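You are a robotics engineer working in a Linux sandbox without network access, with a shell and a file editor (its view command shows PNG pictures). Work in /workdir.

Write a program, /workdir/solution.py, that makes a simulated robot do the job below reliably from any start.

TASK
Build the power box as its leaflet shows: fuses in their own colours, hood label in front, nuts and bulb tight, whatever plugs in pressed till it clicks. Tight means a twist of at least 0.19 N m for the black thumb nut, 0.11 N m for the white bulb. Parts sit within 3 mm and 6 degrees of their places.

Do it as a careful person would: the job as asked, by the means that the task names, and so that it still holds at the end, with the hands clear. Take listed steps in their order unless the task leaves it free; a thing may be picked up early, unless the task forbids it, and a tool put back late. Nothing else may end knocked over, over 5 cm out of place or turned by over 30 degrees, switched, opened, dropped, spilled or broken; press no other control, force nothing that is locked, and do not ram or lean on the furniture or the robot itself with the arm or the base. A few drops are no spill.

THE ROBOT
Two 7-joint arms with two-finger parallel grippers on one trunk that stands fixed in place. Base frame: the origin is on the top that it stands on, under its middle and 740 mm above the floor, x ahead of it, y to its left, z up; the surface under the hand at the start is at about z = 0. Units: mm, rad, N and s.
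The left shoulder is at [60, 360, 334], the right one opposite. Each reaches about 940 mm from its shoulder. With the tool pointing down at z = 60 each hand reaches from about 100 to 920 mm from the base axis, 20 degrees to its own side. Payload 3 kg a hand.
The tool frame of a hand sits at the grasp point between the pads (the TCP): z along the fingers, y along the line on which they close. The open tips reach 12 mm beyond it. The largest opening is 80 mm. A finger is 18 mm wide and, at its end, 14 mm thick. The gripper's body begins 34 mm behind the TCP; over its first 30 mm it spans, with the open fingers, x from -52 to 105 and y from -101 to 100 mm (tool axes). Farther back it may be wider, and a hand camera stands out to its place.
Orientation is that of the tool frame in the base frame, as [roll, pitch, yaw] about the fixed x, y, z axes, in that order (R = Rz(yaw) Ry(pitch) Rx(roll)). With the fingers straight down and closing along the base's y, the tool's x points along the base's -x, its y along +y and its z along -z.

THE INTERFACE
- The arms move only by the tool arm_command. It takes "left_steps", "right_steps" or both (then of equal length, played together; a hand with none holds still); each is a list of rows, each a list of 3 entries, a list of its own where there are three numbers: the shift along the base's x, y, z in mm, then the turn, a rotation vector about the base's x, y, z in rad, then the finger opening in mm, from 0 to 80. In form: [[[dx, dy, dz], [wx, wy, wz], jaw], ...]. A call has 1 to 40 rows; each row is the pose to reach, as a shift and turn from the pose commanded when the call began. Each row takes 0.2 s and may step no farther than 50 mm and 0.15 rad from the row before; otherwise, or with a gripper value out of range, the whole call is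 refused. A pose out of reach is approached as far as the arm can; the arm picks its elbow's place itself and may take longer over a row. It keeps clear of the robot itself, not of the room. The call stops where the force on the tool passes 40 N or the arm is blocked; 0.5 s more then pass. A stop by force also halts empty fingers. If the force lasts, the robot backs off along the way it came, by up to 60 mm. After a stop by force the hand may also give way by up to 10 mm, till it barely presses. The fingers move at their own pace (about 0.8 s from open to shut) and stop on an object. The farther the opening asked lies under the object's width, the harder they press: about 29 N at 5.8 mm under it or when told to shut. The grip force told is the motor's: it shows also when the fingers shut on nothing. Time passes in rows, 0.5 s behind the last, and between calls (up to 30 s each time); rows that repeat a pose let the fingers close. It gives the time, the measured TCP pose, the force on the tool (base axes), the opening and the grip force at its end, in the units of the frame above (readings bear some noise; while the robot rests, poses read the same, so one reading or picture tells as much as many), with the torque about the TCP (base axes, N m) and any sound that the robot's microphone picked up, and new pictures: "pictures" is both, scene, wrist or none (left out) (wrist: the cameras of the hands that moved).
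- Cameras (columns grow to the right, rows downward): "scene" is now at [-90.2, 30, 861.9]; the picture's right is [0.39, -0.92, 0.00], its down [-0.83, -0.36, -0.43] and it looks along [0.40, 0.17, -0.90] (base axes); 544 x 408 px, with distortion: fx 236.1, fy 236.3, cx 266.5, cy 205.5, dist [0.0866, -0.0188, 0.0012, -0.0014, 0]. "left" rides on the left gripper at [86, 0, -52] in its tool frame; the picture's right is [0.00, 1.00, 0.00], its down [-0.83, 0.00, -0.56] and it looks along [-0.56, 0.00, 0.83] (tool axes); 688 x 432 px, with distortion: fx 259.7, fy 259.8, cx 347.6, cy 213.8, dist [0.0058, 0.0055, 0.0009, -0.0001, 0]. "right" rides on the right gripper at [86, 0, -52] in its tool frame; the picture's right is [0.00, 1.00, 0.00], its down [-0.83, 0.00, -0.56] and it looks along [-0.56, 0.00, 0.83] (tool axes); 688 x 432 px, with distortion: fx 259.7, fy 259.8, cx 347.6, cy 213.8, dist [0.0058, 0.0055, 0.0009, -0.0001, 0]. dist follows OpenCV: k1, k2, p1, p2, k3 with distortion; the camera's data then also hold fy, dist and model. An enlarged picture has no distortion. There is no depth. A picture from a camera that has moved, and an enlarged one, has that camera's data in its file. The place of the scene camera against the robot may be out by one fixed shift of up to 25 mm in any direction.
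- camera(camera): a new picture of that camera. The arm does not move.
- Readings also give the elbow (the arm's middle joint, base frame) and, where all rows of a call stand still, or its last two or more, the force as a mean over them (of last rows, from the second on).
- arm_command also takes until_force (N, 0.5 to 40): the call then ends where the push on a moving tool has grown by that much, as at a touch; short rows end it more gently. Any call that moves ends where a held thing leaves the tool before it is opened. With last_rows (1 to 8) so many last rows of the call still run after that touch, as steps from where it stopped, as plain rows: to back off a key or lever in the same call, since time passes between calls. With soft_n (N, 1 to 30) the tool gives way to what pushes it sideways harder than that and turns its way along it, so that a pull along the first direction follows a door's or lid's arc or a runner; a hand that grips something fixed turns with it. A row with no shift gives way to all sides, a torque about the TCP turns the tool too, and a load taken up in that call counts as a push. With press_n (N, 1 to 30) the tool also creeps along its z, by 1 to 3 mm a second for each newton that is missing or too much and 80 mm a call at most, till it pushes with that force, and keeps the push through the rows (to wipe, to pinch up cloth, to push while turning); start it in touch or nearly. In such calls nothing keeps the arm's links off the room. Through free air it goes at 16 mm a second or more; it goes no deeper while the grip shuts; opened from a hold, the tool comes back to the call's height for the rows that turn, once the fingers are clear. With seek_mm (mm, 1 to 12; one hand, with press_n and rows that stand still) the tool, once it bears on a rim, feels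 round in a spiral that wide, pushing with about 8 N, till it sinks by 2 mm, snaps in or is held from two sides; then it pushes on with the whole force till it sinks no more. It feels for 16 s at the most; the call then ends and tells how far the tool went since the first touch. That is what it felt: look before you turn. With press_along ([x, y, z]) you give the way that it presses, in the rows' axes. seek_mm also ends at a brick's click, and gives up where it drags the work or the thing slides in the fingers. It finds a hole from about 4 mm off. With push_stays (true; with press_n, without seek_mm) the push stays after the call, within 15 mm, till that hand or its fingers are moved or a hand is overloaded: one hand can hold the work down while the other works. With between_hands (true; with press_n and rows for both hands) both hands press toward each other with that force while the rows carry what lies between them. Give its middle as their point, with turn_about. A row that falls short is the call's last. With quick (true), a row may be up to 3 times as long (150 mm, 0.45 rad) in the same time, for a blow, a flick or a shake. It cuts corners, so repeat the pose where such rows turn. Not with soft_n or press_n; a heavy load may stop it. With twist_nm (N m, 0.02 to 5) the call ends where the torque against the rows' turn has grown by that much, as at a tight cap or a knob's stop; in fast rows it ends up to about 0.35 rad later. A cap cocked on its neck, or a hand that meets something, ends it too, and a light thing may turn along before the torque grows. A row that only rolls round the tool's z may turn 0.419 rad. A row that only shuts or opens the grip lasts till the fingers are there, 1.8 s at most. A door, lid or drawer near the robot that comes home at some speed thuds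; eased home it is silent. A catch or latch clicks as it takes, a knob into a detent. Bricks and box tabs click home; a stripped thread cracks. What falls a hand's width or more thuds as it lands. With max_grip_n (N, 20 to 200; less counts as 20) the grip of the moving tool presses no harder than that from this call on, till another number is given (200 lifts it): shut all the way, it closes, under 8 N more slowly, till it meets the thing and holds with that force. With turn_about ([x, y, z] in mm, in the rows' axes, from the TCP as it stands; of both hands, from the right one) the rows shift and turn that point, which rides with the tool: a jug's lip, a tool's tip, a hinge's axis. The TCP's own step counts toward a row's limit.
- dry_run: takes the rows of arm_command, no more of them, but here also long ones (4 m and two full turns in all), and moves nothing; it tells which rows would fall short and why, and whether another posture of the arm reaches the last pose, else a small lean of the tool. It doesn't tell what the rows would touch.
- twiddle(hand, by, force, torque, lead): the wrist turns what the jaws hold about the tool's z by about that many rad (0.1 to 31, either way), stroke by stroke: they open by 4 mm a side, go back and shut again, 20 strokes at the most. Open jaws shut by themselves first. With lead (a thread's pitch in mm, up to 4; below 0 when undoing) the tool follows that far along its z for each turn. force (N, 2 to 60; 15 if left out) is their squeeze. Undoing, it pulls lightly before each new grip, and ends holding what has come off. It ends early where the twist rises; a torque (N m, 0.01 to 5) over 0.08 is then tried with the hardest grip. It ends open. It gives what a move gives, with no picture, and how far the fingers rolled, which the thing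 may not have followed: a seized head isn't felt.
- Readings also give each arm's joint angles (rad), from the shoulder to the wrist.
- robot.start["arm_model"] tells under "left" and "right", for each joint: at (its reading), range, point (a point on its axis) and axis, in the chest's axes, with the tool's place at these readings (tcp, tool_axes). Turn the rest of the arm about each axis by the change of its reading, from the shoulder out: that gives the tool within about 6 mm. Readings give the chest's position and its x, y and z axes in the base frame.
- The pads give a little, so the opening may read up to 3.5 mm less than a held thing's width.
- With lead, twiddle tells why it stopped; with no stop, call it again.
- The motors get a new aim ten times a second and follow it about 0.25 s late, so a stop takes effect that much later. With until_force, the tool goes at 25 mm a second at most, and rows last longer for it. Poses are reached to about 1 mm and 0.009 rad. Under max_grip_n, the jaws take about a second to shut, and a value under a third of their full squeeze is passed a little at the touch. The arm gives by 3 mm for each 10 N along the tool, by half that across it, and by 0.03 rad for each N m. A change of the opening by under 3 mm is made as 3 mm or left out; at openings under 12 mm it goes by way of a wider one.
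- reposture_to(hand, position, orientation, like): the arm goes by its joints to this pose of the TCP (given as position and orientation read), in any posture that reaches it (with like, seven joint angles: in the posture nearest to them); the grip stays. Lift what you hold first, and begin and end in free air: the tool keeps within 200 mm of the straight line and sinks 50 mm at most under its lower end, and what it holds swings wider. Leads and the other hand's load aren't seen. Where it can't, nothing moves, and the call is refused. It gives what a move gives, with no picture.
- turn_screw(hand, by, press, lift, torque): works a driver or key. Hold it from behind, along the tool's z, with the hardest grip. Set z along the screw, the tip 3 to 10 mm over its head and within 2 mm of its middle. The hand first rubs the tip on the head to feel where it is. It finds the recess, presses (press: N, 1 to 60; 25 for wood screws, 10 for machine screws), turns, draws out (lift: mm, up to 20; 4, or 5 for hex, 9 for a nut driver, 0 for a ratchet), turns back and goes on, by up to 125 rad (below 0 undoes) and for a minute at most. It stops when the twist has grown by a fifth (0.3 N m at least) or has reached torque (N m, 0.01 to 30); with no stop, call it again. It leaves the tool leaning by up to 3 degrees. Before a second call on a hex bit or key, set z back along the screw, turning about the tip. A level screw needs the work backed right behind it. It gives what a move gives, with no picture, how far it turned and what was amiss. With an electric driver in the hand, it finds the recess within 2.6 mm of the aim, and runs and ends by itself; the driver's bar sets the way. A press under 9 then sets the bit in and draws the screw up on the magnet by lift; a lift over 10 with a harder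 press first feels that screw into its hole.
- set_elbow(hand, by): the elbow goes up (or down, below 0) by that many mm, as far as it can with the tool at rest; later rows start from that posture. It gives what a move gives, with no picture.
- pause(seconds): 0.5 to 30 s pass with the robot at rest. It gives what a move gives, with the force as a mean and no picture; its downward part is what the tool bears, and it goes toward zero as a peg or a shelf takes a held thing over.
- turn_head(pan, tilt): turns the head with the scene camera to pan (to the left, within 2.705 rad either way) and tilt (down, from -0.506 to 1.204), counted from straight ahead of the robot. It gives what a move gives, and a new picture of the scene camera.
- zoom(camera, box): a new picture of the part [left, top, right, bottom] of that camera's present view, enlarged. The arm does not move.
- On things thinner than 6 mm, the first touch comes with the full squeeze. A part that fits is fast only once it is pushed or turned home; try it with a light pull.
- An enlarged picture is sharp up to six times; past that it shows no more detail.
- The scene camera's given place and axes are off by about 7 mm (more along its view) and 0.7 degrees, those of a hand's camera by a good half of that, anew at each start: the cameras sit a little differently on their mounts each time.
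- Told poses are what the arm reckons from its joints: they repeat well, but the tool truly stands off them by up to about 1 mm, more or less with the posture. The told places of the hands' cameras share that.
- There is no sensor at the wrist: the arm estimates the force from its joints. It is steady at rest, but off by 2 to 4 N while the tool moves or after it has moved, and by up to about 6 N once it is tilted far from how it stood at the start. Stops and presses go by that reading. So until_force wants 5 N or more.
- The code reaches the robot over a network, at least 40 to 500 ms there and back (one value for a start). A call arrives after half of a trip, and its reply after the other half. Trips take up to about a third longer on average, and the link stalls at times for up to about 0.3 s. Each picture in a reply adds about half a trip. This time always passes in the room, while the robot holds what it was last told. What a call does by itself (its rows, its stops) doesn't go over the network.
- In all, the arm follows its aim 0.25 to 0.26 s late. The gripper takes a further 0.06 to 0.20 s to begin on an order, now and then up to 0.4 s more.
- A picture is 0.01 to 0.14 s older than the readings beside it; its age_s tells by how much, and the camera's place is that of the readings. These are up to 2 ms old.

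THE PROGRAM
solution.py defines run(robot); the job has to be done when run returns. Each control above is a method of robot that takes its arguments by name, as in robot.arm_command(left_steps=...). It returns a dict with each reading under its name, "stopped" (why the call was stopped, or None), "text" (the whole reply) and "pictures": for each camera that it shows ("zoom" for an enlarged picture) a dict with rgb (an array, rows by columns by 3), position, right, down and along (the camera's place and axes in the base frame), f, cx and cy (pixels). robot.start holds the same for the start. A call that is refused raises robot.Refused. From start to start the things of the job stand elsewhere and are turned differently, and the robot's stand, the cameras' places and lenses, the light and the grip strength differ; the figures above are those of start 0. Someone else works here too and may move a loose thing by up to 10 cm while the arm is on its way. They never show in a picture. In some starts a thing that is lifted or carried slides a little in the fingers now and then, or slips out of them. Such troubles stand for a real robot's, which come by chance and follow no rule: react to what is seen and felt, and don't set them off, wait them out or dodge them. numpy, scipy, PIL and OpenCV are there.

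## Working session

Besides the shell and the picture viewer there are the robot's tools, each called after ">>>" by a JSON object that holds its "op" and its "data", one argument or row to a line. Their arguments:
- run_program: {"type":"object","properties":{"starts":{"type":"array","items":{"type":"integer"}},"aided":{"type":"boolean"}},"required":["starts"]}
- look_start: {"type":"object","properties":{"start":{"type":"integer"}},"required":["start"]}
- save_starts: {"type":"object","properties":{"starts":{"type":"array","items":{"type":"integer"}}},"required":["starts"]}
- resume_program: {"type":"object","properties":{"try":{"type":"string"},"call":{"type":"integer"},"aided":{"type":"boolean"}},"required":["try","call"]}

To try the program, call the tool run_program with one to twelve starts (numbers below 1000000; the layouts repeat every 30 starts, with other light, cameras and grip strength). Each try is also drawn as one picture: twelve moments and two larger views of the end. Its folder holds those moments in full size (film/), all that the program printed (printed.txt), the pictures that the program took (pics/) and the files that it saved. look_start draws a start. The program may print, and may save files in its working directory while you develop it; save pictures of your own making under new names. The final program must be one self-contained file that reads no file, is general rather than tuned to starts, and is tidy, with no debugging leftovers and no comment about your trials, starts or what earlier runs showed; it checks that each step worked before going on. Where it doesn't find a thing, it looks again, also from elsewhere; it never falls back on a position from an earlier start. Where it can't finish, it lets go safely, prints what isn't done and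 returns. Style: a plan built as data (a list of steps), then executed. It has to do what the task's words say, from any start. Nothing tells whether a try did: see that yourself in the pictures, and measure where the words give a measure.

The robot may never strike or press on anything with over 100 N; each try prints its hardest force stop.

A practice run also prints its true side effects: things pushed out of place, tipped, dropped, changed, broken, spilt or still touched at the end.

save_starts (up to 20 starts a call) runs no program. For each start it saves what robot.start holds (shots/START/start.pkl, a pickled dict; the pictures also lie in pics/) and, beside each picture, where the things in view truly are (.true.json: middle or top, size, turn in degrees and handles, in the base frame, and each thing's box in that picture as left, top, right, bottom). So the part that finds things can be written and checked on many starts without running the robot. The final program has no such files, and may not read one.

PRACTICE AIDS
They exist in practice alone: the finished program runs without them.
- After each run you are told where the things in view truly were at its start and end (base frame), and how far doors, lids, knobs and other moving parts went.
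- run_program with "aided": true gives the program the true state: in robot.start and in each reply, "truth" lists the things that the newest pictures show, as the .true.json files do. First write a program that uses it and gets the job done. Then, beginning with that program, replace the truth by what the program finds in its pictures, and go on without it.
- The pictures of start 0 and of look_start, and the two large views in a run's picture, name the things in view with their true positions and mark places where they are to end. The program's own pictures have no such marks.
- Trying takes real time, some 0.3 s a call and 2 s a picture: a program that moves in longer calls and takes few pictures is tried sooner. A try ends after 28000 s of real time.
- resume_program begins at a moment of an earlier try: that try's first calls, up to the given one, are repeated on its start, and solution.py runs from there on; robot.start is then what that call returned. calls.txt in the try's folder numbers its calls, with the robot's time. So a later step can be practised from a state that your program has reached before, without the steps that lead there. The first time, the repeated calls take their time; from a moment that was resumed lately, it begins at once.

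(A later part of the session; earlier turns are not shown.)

```bash
cd /workdir; cat src/90_job*
```

```text
# ---------------------------------------------------------------------------
# Handling parts
# ---------------------------------------------------------------------------

TIPS = 11.3
DETOUR = 2.5
REST_AREAS = [(430, 0), (400, 200), (400, -200), (280, 0), (480, 400), (480, -400)]
MEETINGS = [(x, y, z) for x in (400, 490) for y in (0, 130, -130) for z in (190, 280)]
APART = 150
TUG = 10


def touching(point, yaw, pitch):
    """The tool pose in which the shut fingers, at a lean, come down on a point."""
    R = about(Z, yaw) @ about(Y, 180 + pitch)
    return Frame(point - R @ (-7 * np.sign(R[2, 0]) * bool(pitch), 0, TIPS), R)


class Handler(Lookout):
    """A lookout that takes things up, puts them down and pushes on them."""

    def reach_for(self, thing, way):
        """Brings the open fingers around a thing, steering by the camera."""
        arm, kind, hold = way.arm, thing.kind, thing.frame.inv @ way.tool
        self.go(way, HOVER)
        views = [] if thing.carrier else [self.examine(arm, thing)]
        if views and not self.room(arm, thing).fits_hand(*stacked([thing.frame @ hold]), way.jaw, 1, 0)[0]:
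            raise arm.failure(way.tool, f"there is too little room at the {kind.name}")
        for height, shift in ((HOVER, 2), (22, 1))[len(views):]:
            arm.move(Frame([*(thing.frame @ hold).p[:2], arm.tool.p[2]], (thing.frame @ hold).R))
            arm.move((thing.frame @ hold).raised(height))
            views.append(arm.look(thing.corners))
            cov = doubt((shift, shift, min(shift, thing.height_doubt)), (0.5, 0.5, 1), pivot=thing.middle - thing.frame.p)
            if kind.subtle:
                self.tell_from_twin(thing, views[-1])
            if not self.refit(thing, views, cov):
                thing.lose(thing.frame)
                raise arm.failure(way.tool, f"the {kind.name} doesn't show as it should")
        arm.close_in((thing.frame @ hold).raised(22), thing.frame @ hold)

    def take(self, thing, way):
        arm, holder = way.arm, next((other for other in self.things if other.kind is RACK and other.bears(thing)), None)
        self.reach_for(thing, way)
        hold = arm.tool
        if not arm.grasp(thing):
            thing.lose(thing.frame)
            raise arm.failure(way.tool, f"the fingers didn't get hold of the {thing.kind.name}")
        if holder and self.comes_along(arm, holder):
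            arm.move(hold)
            self.release(arm)
            arm.failures.append(hold)
            raise Jam(f"the {thing.kind.name} is stuck in the {holder.kind.name}")
        arm.move(hold.raised(HOVER))
        self.check_hold(arm, 0.5)

    def comes_along(self, arm, holder):
        """Lifts the load a little and looks whether its holder has risen with it."""
        arm.move(arm.tool.raised(TUG))
        pairs, pivot = [(holder.kind.shape, arm.look(arm.load.corners, 60))], arm.load.frame.p - holder.frame.p
        stayed, rose = (fit_edges(pairs, holder.frame.raised(rise), doubt(1, (tilt, tilt, 1), pivot=pivot), self.screens(holder))
                        for rise, tilt in ((0, 0.3), (TUG, 2)))
        return rose.support > max(0.45, stayed.support + 0.1)

    def check_hold(self, arm, shift=0.12):
        """Sees how the load sits in the fingers, in which it may have slid."""
        thing, R, pivot = arm.load, arm.tool.R, arm.tool.p - arm.load.frame.p
        spreads = (shift, 2 * shift), ((0.8, 0.4, 0.8), (1, 2, 1)), ((3, 0.6, 4), (2, 9, 2))
        return self.refit(thing, [arm.look(thing.corners)], *(doubt(*spread, R, pivot) for spread in spreads))

    def release(self, arm, carrier=None):
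        """Opens the fingers and lifts them clear."""
        arm.load.put(arm.load.frame, carrier)
        arm.let_loose()
        arm.move(arm.tool.raised(HOVER - 10))

    def way_to_leave(self, arm, frame, rise=HOVER):
        """The easiest way to bring the load to a pose as it is held now."""
        return easiest(Stop(arm.holds, frame, {arm: self.room(arm)}, rise).all_ways())

    def approaches(self, arm, tools, jaw):
        """For each tool pose that an arm can come at along its axis, by its index: the ways to it and to a little short of it."""
        near, far = (self.ways(arm, [tool @ behind(mm) for tool in tools], 0, jaw) for mm in (0, APART))
        return {i: (near[i], far[i]) for i in near if i in far and np.abs(near[i].q - far[i].q).max() < 0.9}

    def meeting(self, giver, holds, jaws):
        """Where two hands can have these holds in the air: the giver's way there, and the taker's to a little short of it."""
        a, b = (hold.R[:, 2] for hold in holds)
        across, ahead = unit(a - b), unit(np.cross(a - b, holds[0].R[:, 0] / 100 - a - b))
        R = about(Z, 180 * (giver.side == "left")) @ [ahead, across, np.cross(ahead, across)]
        frames = [Frame(place, about(Y, -lean) @ about(X, roll) @ R) @ Frame(-holds[0].p)
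                  for place in MEETINGS for lean in range(-30, 91, 30) for roll in (0, 20, -20)]
        give, take = (self.approaches(arm, [frame @ hold for frame in frames], jaw)
                      for arm, hold, jaw in zip((giver, self.other(giver)), holds, jaws))
        good = sorted(give.keys() & take.keys(), key=lambda i: sum(way.cost for way in give[i] + take[i]) + frames[i].p[2] / 100)
        return good and (give[good[0]][0], take[good[0]][1])

    def hand_over(self, give, start):
        """Passes the load to the other hand, given the ways to their meeting."""
        giver, taker, thing = give.arm, start.arm, give.arm.load
        hold = (give.tool @ thing.local).inv @ start.tool @ behind(-APART)
        self.go(give)
        if not self.check_hold(giver) or not hands_clear((giver.tool, thing.frame @ hold), (giver.opening + JAW_ROOM - 1, start.jaw - 1)):
            raise taker.failure(start.tool, f"the {thing.kind.name} had shifted in the fingers")
        self.travel(start)
        try:
            taker.move(thing.frame @ hold @ behind(30))
            view = taker.look(thing.corners)
            view.screens += [*giver.fingers(), (PALM, giver.tool)]
            self.refit(thing, [view], doubt(1.2, 0.7))
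            taker.close_in(thing.frame @ hold @ behind(30), thing.frame @ hold)
            if not taker.grasp(thing):
                raise taker.failure(taker.tool, f"the other hand didn't get hold of the {thing.kind.name}")
            giver.let_loose()
        finally:
            empty = taker if giver.load else giver
            empty.move(empty.tool @ behind(APART))
        self.check_hold(taker, 0.5)

    def pass_on(self, arm, goal):
        """Gives a load that can't go to the goal's stops to the other hand, or else puts it aside; returns the cost of the way in."""
        holds, end = arm.holds, goal(1)
        for _, i, j, leave in itertools.islice(exchanges(holds, np.zeros(1), end, self.other(arm)), 6):
            ways = self.meeting(arm, (holds.frame(i), end.holds.frame(j)), (holds.jaw[i], end.holds.jaw[j]))
            if ways:
                self.hand_over(*ways)
                return leave.cost
        self.put_aside(arm, goal)
        return 0

    def rests(self, thing):
        """Poses in which a thing could be put down on free parts of the table, each with a price."""
        kind, relief, spots = thing.kind, self.relief(thing), self.spots(70 + thing.kind.radius / 2, 25)
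        upright = [np.eye(3)]
        lying = [R for k, R in enumerate(kind.lying) if k == 0 or abs(R[2] @ thing.frame.R[2]) > 0.95 > -R[2, 2]]
        for stances, level, price in ((upright[kind.shaky:] + lying, 0, 0), (upright, 3, 20), ([thing.frame.R], 7, 30)):
            turns = [about(Z, yaw) @ R for R in stances for yaw in range(0, 360, 30) if R[2, 2] != 1 or yaw < 360 / kind.symmetry]
            for middle, R in itertools.product(REST_AREAS, turns):
                skins = kind.resting(0, 0, R)(kind.skin[::3]) + np.c_[spots, np.zeros(len(spots))][:, None]
                free = np.array([~relief.heights(skins, margin).any(1) for margin in (16, 40, 62, 110)])
                merit = np.where(free[0], free.sum(0) - np.linalg.norm(spots - middle, axis=1) / 70, -np.inf)
                if np.isfinite(merit.max()):
                    yield kind.resting(*spots[merit.argmax()], R, level), price

    def set_down(self, way):
        """Puts the load on the table, where the way ends."""
        arm, thing = way.arm, way.arm.load
        rest = way.tool @ thing.local
        self.go(way, HOVER)
        sure = self.check_hold(arm)
        goal = rest @ thing.local.inv if sure and thing.kind.alike(way.tool @ thing.local, rest, 5, 5) else way.tool
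        arm.feel(goal.raised(-3 - thing.kind.lowest(rest)), 3)
        if arm.tool.p[2] > goal.p[2] + 6:
            self.fixtures.append(Kind("obstacle", [block(*thing.middle[:2], 70, 70, 0, arm.tool.p[2] - goal.p[2], None)], None))
            arm.move(goal.raised(HOVER))
            raise Setback(f"something is in the way of the {thing.kind.name}")
        self.release(arm)
        thing.put(thing.kind.resting(*thing.middle[:2], rest.R))
        if not self.refit(thing, [arm.look(thing.corners, 20)], doubt((3, 3, 0.7), (1, 1, 3))):
            thing.lose(thing.frame)

    def put_aside(self, arm, goal=None):
        """Puts the load on the table, if possible so that it can be carried on to the goal's stops from there."""
        thing, rooms, best = arm.load, self.rooms(arm.load), (np.inf, None)
        for count, (rest, price) in enumerate(self.rests(thing)):
            way = price < best[0] and self.way_to_leave(arm, rest)
            if way and way.cost + price < best[0]:
                onward = best_transfer(stops(thing.kind, rest, rooms), goal, best[0] - way.cost).cost if goal and not price else 0
                best = min(best, (way.cost + price + min(onward, 15), way), key=lambda option: option[0])
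            if best[0] < 4 + count / 3:
                break
        if best[1] is None:
            raise Setback(f"there is no place to put the {thing.kind.name} down")
        self.set_down(best[1])

    def detour(self, thing, start, goal, bound):
        """The first half of the cheapest way to the goal by a place on the table, at the cost of the whole.

        A place well toward the table's middle, where both hands can get at the thing, will do without a known way on."""
        rooms, best = self.rooms(thing), Transfer()
        for count, rest in enumerate(rest for rest, price in self.rests(thing) if not price):
            between, limit = stops(thing.kind, rest, rooms), min(bound, best.cost) - DETOUR
            first = best_transfer(start, between, limit)
            if first.take:
                gain = np.linalg.norm(thing.middle[:2] - REST_AREAS[0]) - np.linalg.norm(rest.p[:2] - REST_AREAS[0])
                cost = first.cost + min(best_transfer(between, goal, limit - first.cost).cost, 40 if gain > 120 else np.inf) + DETOUR
                best = min(best, Transfer(cost, first.take, first.leave), key=lambda transfer: transfer.cost)
            if min(bound, best.cost) < 8 + count / 2:
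                break
        return best

    def way_to_touch(self, thing):
        leans = list(itertools.product(range(0, 360, 15), (0, 20, -20, 40, -40)))
        tools, prices = [touching(thing.top, *lean) for lean in leans], [abs(pitch) / 10 for _, pitch in leans]
        return easiest([way for arm in self.arms for way in self.ways(arm, tools, prices, 0, thing, HOVER).values()])

    def touch(self, thing):
        """Brings the shut fingers down on top of a thing; returns their arm."""
        way = self.way_to_touch(thing)
        if way is None:
            thing.lose(thing.frame)
            raise Setback(f"the {thing.kind.name} is out of reach")
        arm, planned = way.arm, thing.top
        self.go(way, HOVER)
        if not thing.carrier:
            self.examine(arm, thing)
        self.refit(thing, [arm.look(thing.corners)], doubt(1.5, 1))
        goal = way.tool.shifted(thing.top - planned)
        arm.move(goal.raised(12))
        arm.feel(goal.raised(-6), 3)
        return arm

    def free(self, thing):
        """Slides a thing that the fingers can't get around to where there is more room."""
        def crowding(shift):
            stop = Stop(thing.kind.holds[1], thing.frame.shifted(shift), rooms)
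            return min(stop.family_costs(arm).min() for arm in rooms)

        arm, rooms = self.touch(thing), self.rooms(thing)
        room, skin, shares = rooms[arm], thing.frame(thing.kind.skin), np.linspace(0.15, 1, 7)[:, None]
        shifts = [length * about(Z, bearing)[:, 0] for length in (30, 55) for bearing in range(0, 360, 30)]
        shifts = [shift for shift in shifts if room.over(skin + (shares * shift)[:, None], 1.5, -3).all()
                  and np.isfinite(room.crowding(arm.tool.p + shares * shift, np.tile(arm.tool.R, (7, 1, 1)), 0)).all()]
        if shifts:
            shift = min(shifts, key=crowding)
            arm.press(6, rows=2)
            arm.press(6, shift[:2], rows=14)
            thing.put(thing.frame.shifted(shift))
        else:
            arm.failures += [arm.tool] * 2
        arm.move(arm.tool.raised(HOVER))
        self.examine(arm, thing)


# ---------------------------------------------------------------------------
# The job
# ---------------------------------------------------------------------------

@dataclass(frozen=True)
class Step:
    """One part goes into its seat in the host's frame; `mouth` mm above the seat it meets the rim.

    It may have to click home, or be screwed down a thread of some `pitch` with the pads `squeeze` mm under its width.
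    One that `covers` its host hides it from the camera on the way."""
    name: str
    part: Kind
    host: Kind
    seat: Frame
    mouth: float
    clicks: bool = False
    pitch: float = 0
    squeeze: float = 0
    covers: bool = False

    @property
    def rise(self):
        """How far above its seat the part is clear of the host."""
        return max(HOVER, self.host.shape.corners[:, 2].max() + 15 - self.seat.p[2])


PLAN = [
    *(Step(f"cell {k + 1} into its well", CELL, CHASSIS, flat(x, y, 14), 18) for k, (x, y) in enumerate(WELLS)),
    Step("red fuse into the red holder", RED_FUSE, CHASSIS, flat(78, -42, 18), 12, clicks=True),
    Step("blue fuse into the blue holder", BLUE_FUSE, CHASSIS, flat(78, 42, 18), 12, clicks=True),
    Step("relay into its socket", RELAY, CHASSIS, flat(78, 0, 18), 12, clicks=True),
    Step("charger board into its slot", BOARD, CHASSIS, flat(119.1, 0, 14), 16, clicks=True),
    Step("contact plate over the studs", PLATE, CHASSIS, flat(-40, 0, 82), 18.5),
    *(Step(f"thumb nut {k + 1} onto its stud", NUT, CHASSIS, flat(x, 0, 88), 12.5, pitch=1, squeeze=10)
      for k, x in enumerate(STUDS)),
    Step("hood on, label in front", HOOD, CHASSIS, flat(0, 0, 14), 8, clicks=True, covers=True),
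    Step("plug into MAIN", PLUG, HOOD, flat(92, 0, 107), 14.5, clicks=True),
    Step("bulb into LAMP", BULB, HOOD, flat(-92, 0, 108), 16.5, pitch=3, squeeze=4.5)]

PUSHES = (16, 24, 30, 30)
TIGHT = 0.22  # N m: more than either thread needs, as the wrist's reading is noisy
MOVES_PER_STEP = 40


class Builder(Handler):
    """Carries out steps, each move chosen from how things stand; `expected` is what the next way in should cost."""

    def __init__(self, robot):
        super().__init__(robot)
        self.built, self.clicked, self.expected = [], [], 0

    def seat(self, step):
        return self.first(step.host).frame @ step.seat

    def goal(self, step, thing):
        return stops(step.part, self.seat(step), self.rooms(thing), step.rise)

    def sits(self, step, thing, proud=0):
        """Whether a thing is in the step's seat, or at most `proud` mm straight above it."""
        seat = self.seat(step)
        return step.part.alike(seat.raised(np.clip((thing.frame.p - seat.p)[2], 0, proud)), thing.frame, 2.8, 6)

    def carry_out(self, step):
        """Works at a step until it is done; tells whether it is."""
        moves = 0
        while moves < MOVES_PER_STEP:
            try:
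                if self.advance(step):
                    return True
                moves += 1
            except Setback as setback:
                print(f"{step.name}: {setback}")
                moves += setback.toll
        return False

    def advance(self, step):
        """Makes the next move toward a step; tells whether that has finished it."""
        if not self.things:
            self.survey()
        host = self.first(step.host)
        spare = [thing for thing in self.things if thing.kind is step.part and thing not in self.built]
        for thing in self.things:
            if thing.lost and (thing in (host, *spare) or not thing.searches):
                self.find_again(step, thing)
        thing = next((thing for thing in spare if thing.carrier), None)
        if thing is None:
            self.fetch(step, list(filter(host.is_under, spare)) or spare)
        elif thing.carrier is host:
            self.finish(step, thing)
        else:
            self.deliver(step, thing)
        return thing in self.built

    def find_again(self, step, thing):
        """Looks for a lost thing; a part that was lost over its seat may have dropped into it."""
        host, seat, is_part = self.first(step.host), self.seat(step), thing.kind is step.part
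        arm = is_part and np.linalg.norm((thing.middle - seat.p)[:2]) < 40 and self.overlook(seat.p[:2], seat.p[2] + 230, [])
        if arm and not self.is_vacant(arm, step):
            thing.put(self.seat(step).raised(step.mouth / 4))
            with suppress(Setback):
                self.examine(arm, thing)
        if thing.lost:
            self.relocate(thing)
        if is_part and self.sits(step, thing, step.mouth - 2):
            thing.put(thing.frame, host)

    def is_vacant(self, arm, step):
        """Looks whether those edges of the host show that a part in the step's seat would hide."""
        host, view = self.first(step.host), arm.look(self.seat(step)(step.part.shape.corners), 50)
        self.refit(host, [view], doubt((3, 3, 1), (0.3, 0.3, 1.4)))
        bare, covered = (fit_edges([(host.kind.shape, view)], host.frame, doubt(0.2, 0.05), self.screens(host) + part)
                         for part in ([], [(step.part.shape, self.seat(step))]))
        return bare.support * bare.shown - covered.support * covered.shown > 0.55 * max(bare.shown - covered.shown, 3)

    def fetch(self, step, spare):
        """Takes up the handiest spare part; one that can't go straight to its seat is put down where it can."""
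        options, bound = [], np.inf
        for thing in sorted(spare, key=lambda thing: np.linalg.norm(thing.middle - self.seat(step).p)):
            ends = stops(step.part, thing.frame, self.rooms(thing)), self.goal(step, thing)
            options.append((best_transfer(*ends, bound), thing, ends))
            bound = min(bound, options[-1][0].cost)
            if bound < 3:
                break
        direct, thing, ends = min(options, key=lambda option: option[0].cost)
        around = self.detour(thing, *ends, direct.cost) if direct.cost > 10 else Transfer()
        across = best_exchange(ends[0](1), ends[1](1)) if min(direct.cost, around.cost) > 16 else Transfer()
        plan, self.expected = min(direct, around, across, key=lambda transfer: transfer.cost), 10
        nudge = plan.take and plan.take.cost > 10 and self.way_to_touch(thing)
        if plan.take is None or nudge and nudge.cost + 10 < plan.take.cost:
            self.free(thing)
        elif plan is around:
            rest = plan.leave.tool @ plan.take.tool.inv @ thing.frame
            self.take(thing, plan.take)
            way = self.way_to_leave(plan.take.arm, rest)
            self.set_down(way) if way else self.put_aside(plan.take.arm, ends[1])
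        elif plan is across:
            self.take(thing, plan.take)
            self.expected = self.pass_on(plan.take.arm, ends[1])
        else:
            self.expected = plan.leave.cost
            if step.covers:
                self.go(plan.leave, HOVER)
                self.check_host(plan.leave.arm, self.first(step.host))
            self.take(thing, plan.take)

    def check_host(self, arm, host):
        spreads = ((2, 2, 1), (0.3, 0.3, 0.7)), ((12, 12, 1.5), (0.3, 0.3, 5))
        if not self.refit(host, [arm.look(host.corners)], *(doubt(*spread) for spread in spreads)):
            host.lose(host.frame)
            raise arm.failure(arm.tool, f"the {host.kind.name} isn't where it was")

    def deliver(self, step, thing):
        """Brings the part in the hand into its seat, and presses it home unless it is to be screwed."""
        arm, host = thing.carrier, self.first(step.host)
        way = self.way_to_leave(arm, self.seat(step), step.rise)
        if way is None or way.cost > self.expected + 15:
            self.expected = self.pass_on(arm, self.goal(step, thing))
            return
        seat = host.frame.inv @ way.tool @ thing.local
        self.go(way, step.rise)
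        if not self.check_hold(arm):
            self.put_aside(arm, self.goal(step, thing))
            raise Setback(f"the {step.part.name} had shifted in the fingers")
        if not step.covers:
            self.check_host(arm, host)
        tool = host.frame @ seat @ thing.local.inv
        if not (tool.is_near(way.tool, 15, 6) and self.room(arm).fits_hand(*stacked([tool]), way.jaw, 1, 0)[0]):
            raise Setback("the way in isn't as planned")
        arm.clicked = False
        if not self.enter(step, arm, host, seat):
            arm.failures.append(way.tool)
            self.put_aside(arm, self.goal(step, thing))
            if step.part.subtle and not thing.lost:
                thing.put(step.part.twin_of(thing.frame))
            raise Setback(f"the {step.part.name} didn't go in")
        if not step.pitch:
            self.push_home(step, arm, thing, host.frame @ seat @ thing.local.inv)
        self.release(arm, host)
        self.inspect(step, arm, thing)

    def enter(self, step, arm, host, seat):
        """Lowers the load past the rim of its seat, feeling for the way in if need be; tells whether it is in."""
        def above(height):
            return (host.frame @ seat).raised(height) @ arm.load.local.inv

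        def is_under(height):
            return arm.tool.p[2] < above(height).p[2]

        arm.move(above(step.rise))
        for seek in (0, 3, 5):
            if arm.feel(above(step.mouth + 3), 10, 8) and not is_under(step.mouth + 5):
                break
            if not step.covers:
                place = host.frame @ seat
                self.refit(host, [arm.look(place(step.part.shape.corners))],
                           doubt((1, 1, 0.5), (0.2, 0.2, 0.3), pivot=place.p - host.frame.p))
            arm.settle(above(step.mouth + 2.5))
            arm.feel(above(-2))
            if seek and not is_under(step.mouth - 2):
                arm.press(10, seek_mm=seek)
            if is_under(step.mouth - 2):
                return True
            arm.move(arm.tool.raised(5))
            self.check_hold(arm)
        return False

    def push_home(self, step, arm, thing, over):
        """Pushes down, harder and harder until the click if there is one, keeping the tool over a pose."""
        for force in PUSHES if step.clicks else (8,):
            if not arm.clicked and (step.clicks or arm.tool.p[2] > over.p[2] + 2.5):
                arm.press(force, np.clip(over.p - arm.tool.p, -1, 1)[:2])
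        if arm.clicked:
            self.clicked.append(thing)

    def inspect(self, step, arm, thing):
        """Looks whether a part that the fingers have just left is in its seat, or at least on the way in."""
        host = self.first(step.host)
        if thing in self.clicked:
            return thing.put(step.part.nearest(self.seat(step), thing.frame), host)
        self.refit(host, [arm.look(host.corners)], doubt((1.5, 1.5, 0.5), (0.2, 0.2, 0.6)))
        if not self.refit(thing, [arm.look(thing.corners)], doubt(0.7, 0.7), doubt(2.5, 3)):
            thing.lose(thing.frame)
        elif not self.sits(step, thing, step.mouth - 2):
            thing.put(thing.frame)

    def finish(self, step, thing):
        """Screws a part down or pushes it home where that is still to do, and makes sure that it sits."""
        tight = step.pitch and self.screw(step, thing)
        if tight and not thing.lost:
            thing.put(self.seat(step).raised((thing.frame.p - self.seat(step).p)[2]), self.first(step.host))
        if not step.pitch and thing not in self.clicked and (step.clicks or not self.sits(step, thing)):
            arm = self.touch(thing)
            arm.clicked = False
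            self.push_home(step, arm, thing, arm.tool.raised(-step.mouth))
            arm.move(arm.tool.raised(HOVER))
            self.inspect(step, arm, thing)
        if thing.lost or not self.sits(step, thing):
            if not step.pitch:
                thing.local, thing.carrier = thing.frame, None
            raise Setback(f"the {step.part.name} doesn't sit as it should")
        if step.pitch and not tight:
            raise Setback(f"the {step.part.name} didn't get tight")
        thing.put(step.part.nearest(self.seat(step), thing.frame), thing.carrier)
        self.built.append(thing)

    def screw(self, step, thing):
        """Turns a part down its thread from straight above, stroke by stroke; tells whether it got tight."""
        seat, rooms = self.seat(step), self.rooms(thing)
        ways = Stop(step.part.holds[0], Frame((*thing.middle[:2], seat.p[2] + 3), seat.R), rooms).all_ways()
        cost, stroke, way = min((sweep(way, rooms[way.arm]) for way in ways), key=lambda option: option[0], default=(np.inf, 0, None))
        if not np.isfinite(cost):
            raise Setback(f"there is no room to turn the {step.part.name}")
        self.reach_for(thing, way)
        arm, grip, start = way.arm, way.jaw - JAW_ROOM - step.squeeze, way.arm.tool
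        idle, tight, failures = [], False, len(arm.failures)
        for _ in range(int(2 * np.pi * ((thing.frame.p - seat.p)[2] / step.pitch + 4) / stroke)):
            idle.append(arm.twist)
            resisted = arm.roll(stroke, grip, twist_nm=TIGHT + 0.03) or arm.twist - np.mean(idle) > TIGHT - 0.05
            arm.roll_back(start, way.jaw)
            if resisted:
                twists = sorted((arm.roll(0.1, grip), arm.twist)[1] for _ in range(6))
                arm.roll_back(start, way.jaw)
                tight = np.mean(twists[3:]) - np.mean([*idle, arm.twist]) > TIGHT
            if tight or len(arm.failures) > failures:
                break
        arm.move(arm.tool.raised(HOVER))
        if tight:
            thing.put(thing.frame.raised((seat.p - thing.frame.p)[2]), thing.carrier)
        self.inspect(step, arm, thing)
        return tight

    def let_go(self):
        """Leaves both hands empty and clear of everything."""
        for arm, _ in itertools.product(self.arms, range(3)):
            try:
                if arm.load:
                    self.put_aside(arm)
            except Setback as setback:
                print(f"letting go: {setback}")
        for arm in self.arms:
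            if not arm.parked and not arm.load:
                arm.glide(arm.tool.raised(HOVER))


def sweep(way, room):
    """The cost and the angle of the best clockwise stroke from a way's pose, and that way."""
    chain, angles = way.arm.chain, np.radians(np.arange(15, 166, 15))
    q = way.q + np.outer(angles, np.eye(7)[6]) * (chain.forward(way.q[None])[3][0, 6] @ way.tool.R[:, 2])
    tools = [way.tool @ Frame(R=turn(angle * Z)) for angle in angles]
    costs = room.crowding(*stacked(tools), way.jaw) + [way.arm.reluctance(tool) for tool in tools]
    costs = np.maximum.accumulate(np.where(chain.margin(q) > 0.08, costs + chain.strain(q)[0], np.inf)) + 8 / angles
    return way.effort + costs[2:].min(), angles[2:][costs[2:].argmin()], way


def run(robot):
    builder, todo = Builder(robot), list(PLAN)
    try:
        while todo and builder.carry_out(todo[0]):
            print(f"done: {todo.pop(0).name}")
    finally:
        builder.let_go()
        for step in todo:
            print(f"NOT DONE: {step.name}")
```

```bash
cd /workdir; cat src/85_lookout*
```

```text
# ---------------------------------------------------------------------------
# Keeping track of things
# ---------------------------------------------------------------------------

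LARGE_THINGS = [HOOD, CHASSIS, LEAFLET]
SMALL_THINGS = [PLATE, RACK, *[CELL] * len(WELLS), BULB, STAND, RELAY, BOARD, PLUG, RED_FUSE, BLUE_FUSE, NUT, NUT]
LIKELY = 0.33

# Where to look when a thing isn't near its last place: the point on the table and the camera's height.
OUTLOOKS = [((420, 290), 590), ((420, -290), 590), ((170, 0), 400), ((400, 620), 400), ((400, -620), 400), ((560, 0), 400)]


class Lookout(Bench):
    """A bench that finds its things in the hand cameras' pictures."""

    def __init__(self, robot):
        super().__init__(robot)
        self.outline, self.table_colours = None, {}

    def spots(self, margin, spacing=6):
        """Places on the table, at least `margin` from its edges."""
        grid = np.mgrid[-60:900:spacing, -1000:1000:spacing].reshape(2, -1).T
        return grid[within(self.outline, grid, margin)]

    def survey(self):
        """Looks over the whole table with both cameras and finds everything on it."""
        for arm in self.arms:
            arm.glide(arm.tool.shifted((-20, 0, 400 - arm.tool.p[2])))
        tints = [self.first_look(arm, np.array([*point, height])) for arm, (point, height) in zip(self.arms, OUTLOOKS)]
        self.outline = table_outline(tints)
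        self.fixtures, self.things = [MOUNTS, surroundings(self.outline)], []
        for kind in LARGE_THINGS + SMALL_THINGS:
            search = Search(kind, tints, [(t.kind.shape, t.frame) for t in self.things if not t.lost])
            find = search.near(self.spots(60 if kind in LARGE_THINGS else 15))
            self.things.append(Thing(kind, find.frame, lost=find.likeness < LIKELY))
            for t in tints:
                t.explain([(kind.solids, find.frame)] if find.likeness > LIKELY else [])
                if kind is LARGE_THINGS[-1]:
                    t.confine(self.outline)
        self.things = [t for t in self.things if t.kind.grips or t.kind in LARGE_THINGS or not t.lost]
        for arm in self.arms:
            arm.choose_parking(self.first(CHASSIS).corners)

    def first_look(self, arm, eye):
        """Finds how an arm's camera sits, and takes its view of the table."""
        for shift in (0, 40, -40):
            tool = arm.facing(eye + shift * X, eye * (1, 1, 0), 0)
            for way in self.ways(arm, [tool], 0, 80).values():
                self.travel(way)
            if arm.calibrate():
                break
        view = arm.panorama(3)
        self.table_colours[arm] = table_colour(view)
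        return self.tints(arm, view, None)

    def tints(self, arm, view, sought):
        """The colours in a view that the known things don't account for, apart from the one that is sought."""
        tints = Tints(view, self.table_colours[arm])
        if sought and not sought.lost:
            tints.reserve(sought.corners)
        tints.explain([(MOUNTS.solids + COLUMNS, Frame())])
        if sought:
            tints.explain([(thing.kind.solids, thing.frame) for thing in self.apart_from(sought)])
            tints.confine(self.outline)
        return tints

    def apart_from(self, thing):
        """The things whose places are known, but for this one and what is built into it."""
        return [other for other in self.things if thing not in (other, other.carrier) and not other.lost]

    def screens(self, thing):
        """The things that may hide part of this one."""
        return [(t.kind.shape, t.frame) for t in self.things if t.is_near(thing, 150) and not t.lost]

    def fit(self, thing, views, cov):
        return fit_edges([(thing.kind.shape, view) for view in views], thing.frame, cov, self.screens(thing))

    def refit(self, thing, views, *covs):
        """Corrects a thing's pose, with the first doubt that lets it fit about as well as any; tells whether it does."""
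        fits = [self.fit(thing, views, cov) for cov in covs]
        fit = next(fit for fit in fits if fit.support > max(other.support for other in fits) - 0.06)
        if fit.support > 0.4:
            thing.put(fit.frame, thing.carrier)
        return fit.support > 0.4

    def is_credible(self, thing, find, caution=0):
        """Whether a find looks enough like the thing, the more so the odder its pose, and doesn't float."""
        skin, oddness = find.frame(thing.kind.skin), max(0, -0.08 - find.bonus)
        floats = (skin[:, 2] - self.relief(thing).heights(skin, 9)).min() > 12
        return find.likeness > LIKELY + caution + oddness and find.support > 0.25 and find.match > 0.05 and not floats

    def check_neighbours(self, arm, thing, view):
        """Corrects the poses of the things around one; any that is gone is lost, with all that stood in it."""
        for other in self.things:
            cov = doubt((3, 3, 1), (0.3, 0.3, 1 + 60 / other.kind.radius))
            if not other.is_near(thing, 30) or other.carrier or other.lost or other.kind is LEAFLET or self.refit(other, [view], cov):
                continue
            fit = self.fit(other, [arm.look(other.corners)], cov)
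            if fit.support < 0.15 and fit.shown > 40:
                for gone in [other, *filter(other.bears, self.things)]:
                    gone.lose(gone.frame)
                raise Setback(f"the {other.kind.name} isn't where it was")

    def examine(self, arm, thing):
        """Makes sure from near by that a thing lies as was thought, and corrects its pose and its neighbours'."""
        kind, view = thing.kind, arm.look(thing.corners, 50)
        self.check_neighbours(arm, thing, view)
        spots = np.mgrid[-30:31:5, -30:31:5].reshape(2, -1).T + thing.middle[:2]
        search = Search(kind, [self.tints(arm, view, thing)], self.screens(thing))
        cov = doubt((3, 3, thing.height_doubt), (1, 1, 1 + 60 / kind.radius), pivot=thing.middle - thing.frame.p)
        thought = search.settled(thing.frame)
        bonus = 0.02 + usualness(kind, kind.resting(0, 0, thought.R)) - usualness(kind, thought)
        find = search.near(spots, [(thought, cov, bonus)], 1)
        if kind.subtle and kind.alike(thing.frame, kind.twin_of(find.frame), 12, 15):
            find.frame = kind.twin_of(find.frame)
        as_thought = kind.alike(thing.frame, find.frame, 12, 15)
        if kind.radius > 60:
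            found = as_thought and find.support > 0.55 - 0.1 * len(thing.ghosts)
        else:
            found = self.is_credible(thing, find, 0.1) or as_thought and find.likeness > (0.1 if find.support > 0.5 else LIKELY)
        if not found:
            thing.ghosts.append(thing.frame)
            thing.lose(thing.frame)
            raise arm.failure(arm.tool, f"the {kind.name} isn't where it was")
        thing.put(kind.nearest(find.frame, thing.frame))
        if not as_thought:
            raise Setback(f"the {kind.name} lies otherwise than was thought")
        return view

    def tell_from_twin(self, thing, view):
        """Looks from very near whether a thing is the other way round than was thought."""
        thought = self.fit(thing, [view], doubt(1, 1))
        twin = fit_edges([(thing.kind.shape, view)], thing.kind.twin_of(thought.frame), doubt(0.4, 0.4), self.screens(thing))
        if twin.support > thought.support + 0.04:
            thing.put(thing.kind.twin_of(thing.frame))
            raise Setback(f"the {thing.kind.name} is turned otherwise than was thought")

    def overlook(self, point, height, tried):
        """Takes a camera to a new place over a point of the table; returns its arm."""
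        target, ways = np.array([*point, 0]), []
        eyes = [target + (dx, dy, height) for dx, dy in itertools.product((0, -130, 130), repeat=2)]
        prices = [np.linalg.norm((eye - target)[:2]) / 100 + 5 * any(np.linalg.norm(eye - other) < 100 for other in tried) for eye in eyes]
        for arm in [arm for arm in self.arms if arm.load] or self.arms:
            tools = [arm.facing(eye, target, bearing) for eye in eyes for bearing in range(0, 360, 45)]
            ways += self.ways(arm, tools, np.repeat(prices, 8) + 2 * arm.parked, arm.jaw).values()
        way = easiest(ways)
        if way:
            self.go(way)
            tried.append(way.tool(way.arm.camera.p))
        return way and way.arm

    def relocate(self, thing):
        """Looks for a lost thing, first around its last place and then all over the table."""
        kind, last, tried = thing.kind, thing.middle[:2], []
        spots = self.spots(15)
        near = spots[np.linalg.norm(spots - last, axis=1) < 200]
        outlooks = sorted(OUTLOOKS, key=lambda outlook: np.linalg.norm(outlook[0] - last) - outlook[1])
        for (point, height), region in [*[((last, 260 + kind.radius), near)] * 2, *((outlook, spots) for outlook in outlooks)]:
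            arm = len(region) and self.overlook(point, height, tried)
            if not arm:
                continue
            tints = self.tints(arm, arm.panorama(2 if height < 500 else 3), thing)
            tints.explain([(kind.solids, ghost) for ghost in thing.ghosts[:-1]])
            others = [(MOUNTS.shape, Frame()), *((other.kind.shape, other.frame) for other in self.apart_from(thing))]
            find = Search(kind, [tints], others).near(region)
            if self.is_credible(thing, find):
                return thing.put(find.frame)
        thing.ghosts, thing.searches = [], thing.searches + 1
        raise Setback(f"the {kind.name} is nowhere to be seen")
```

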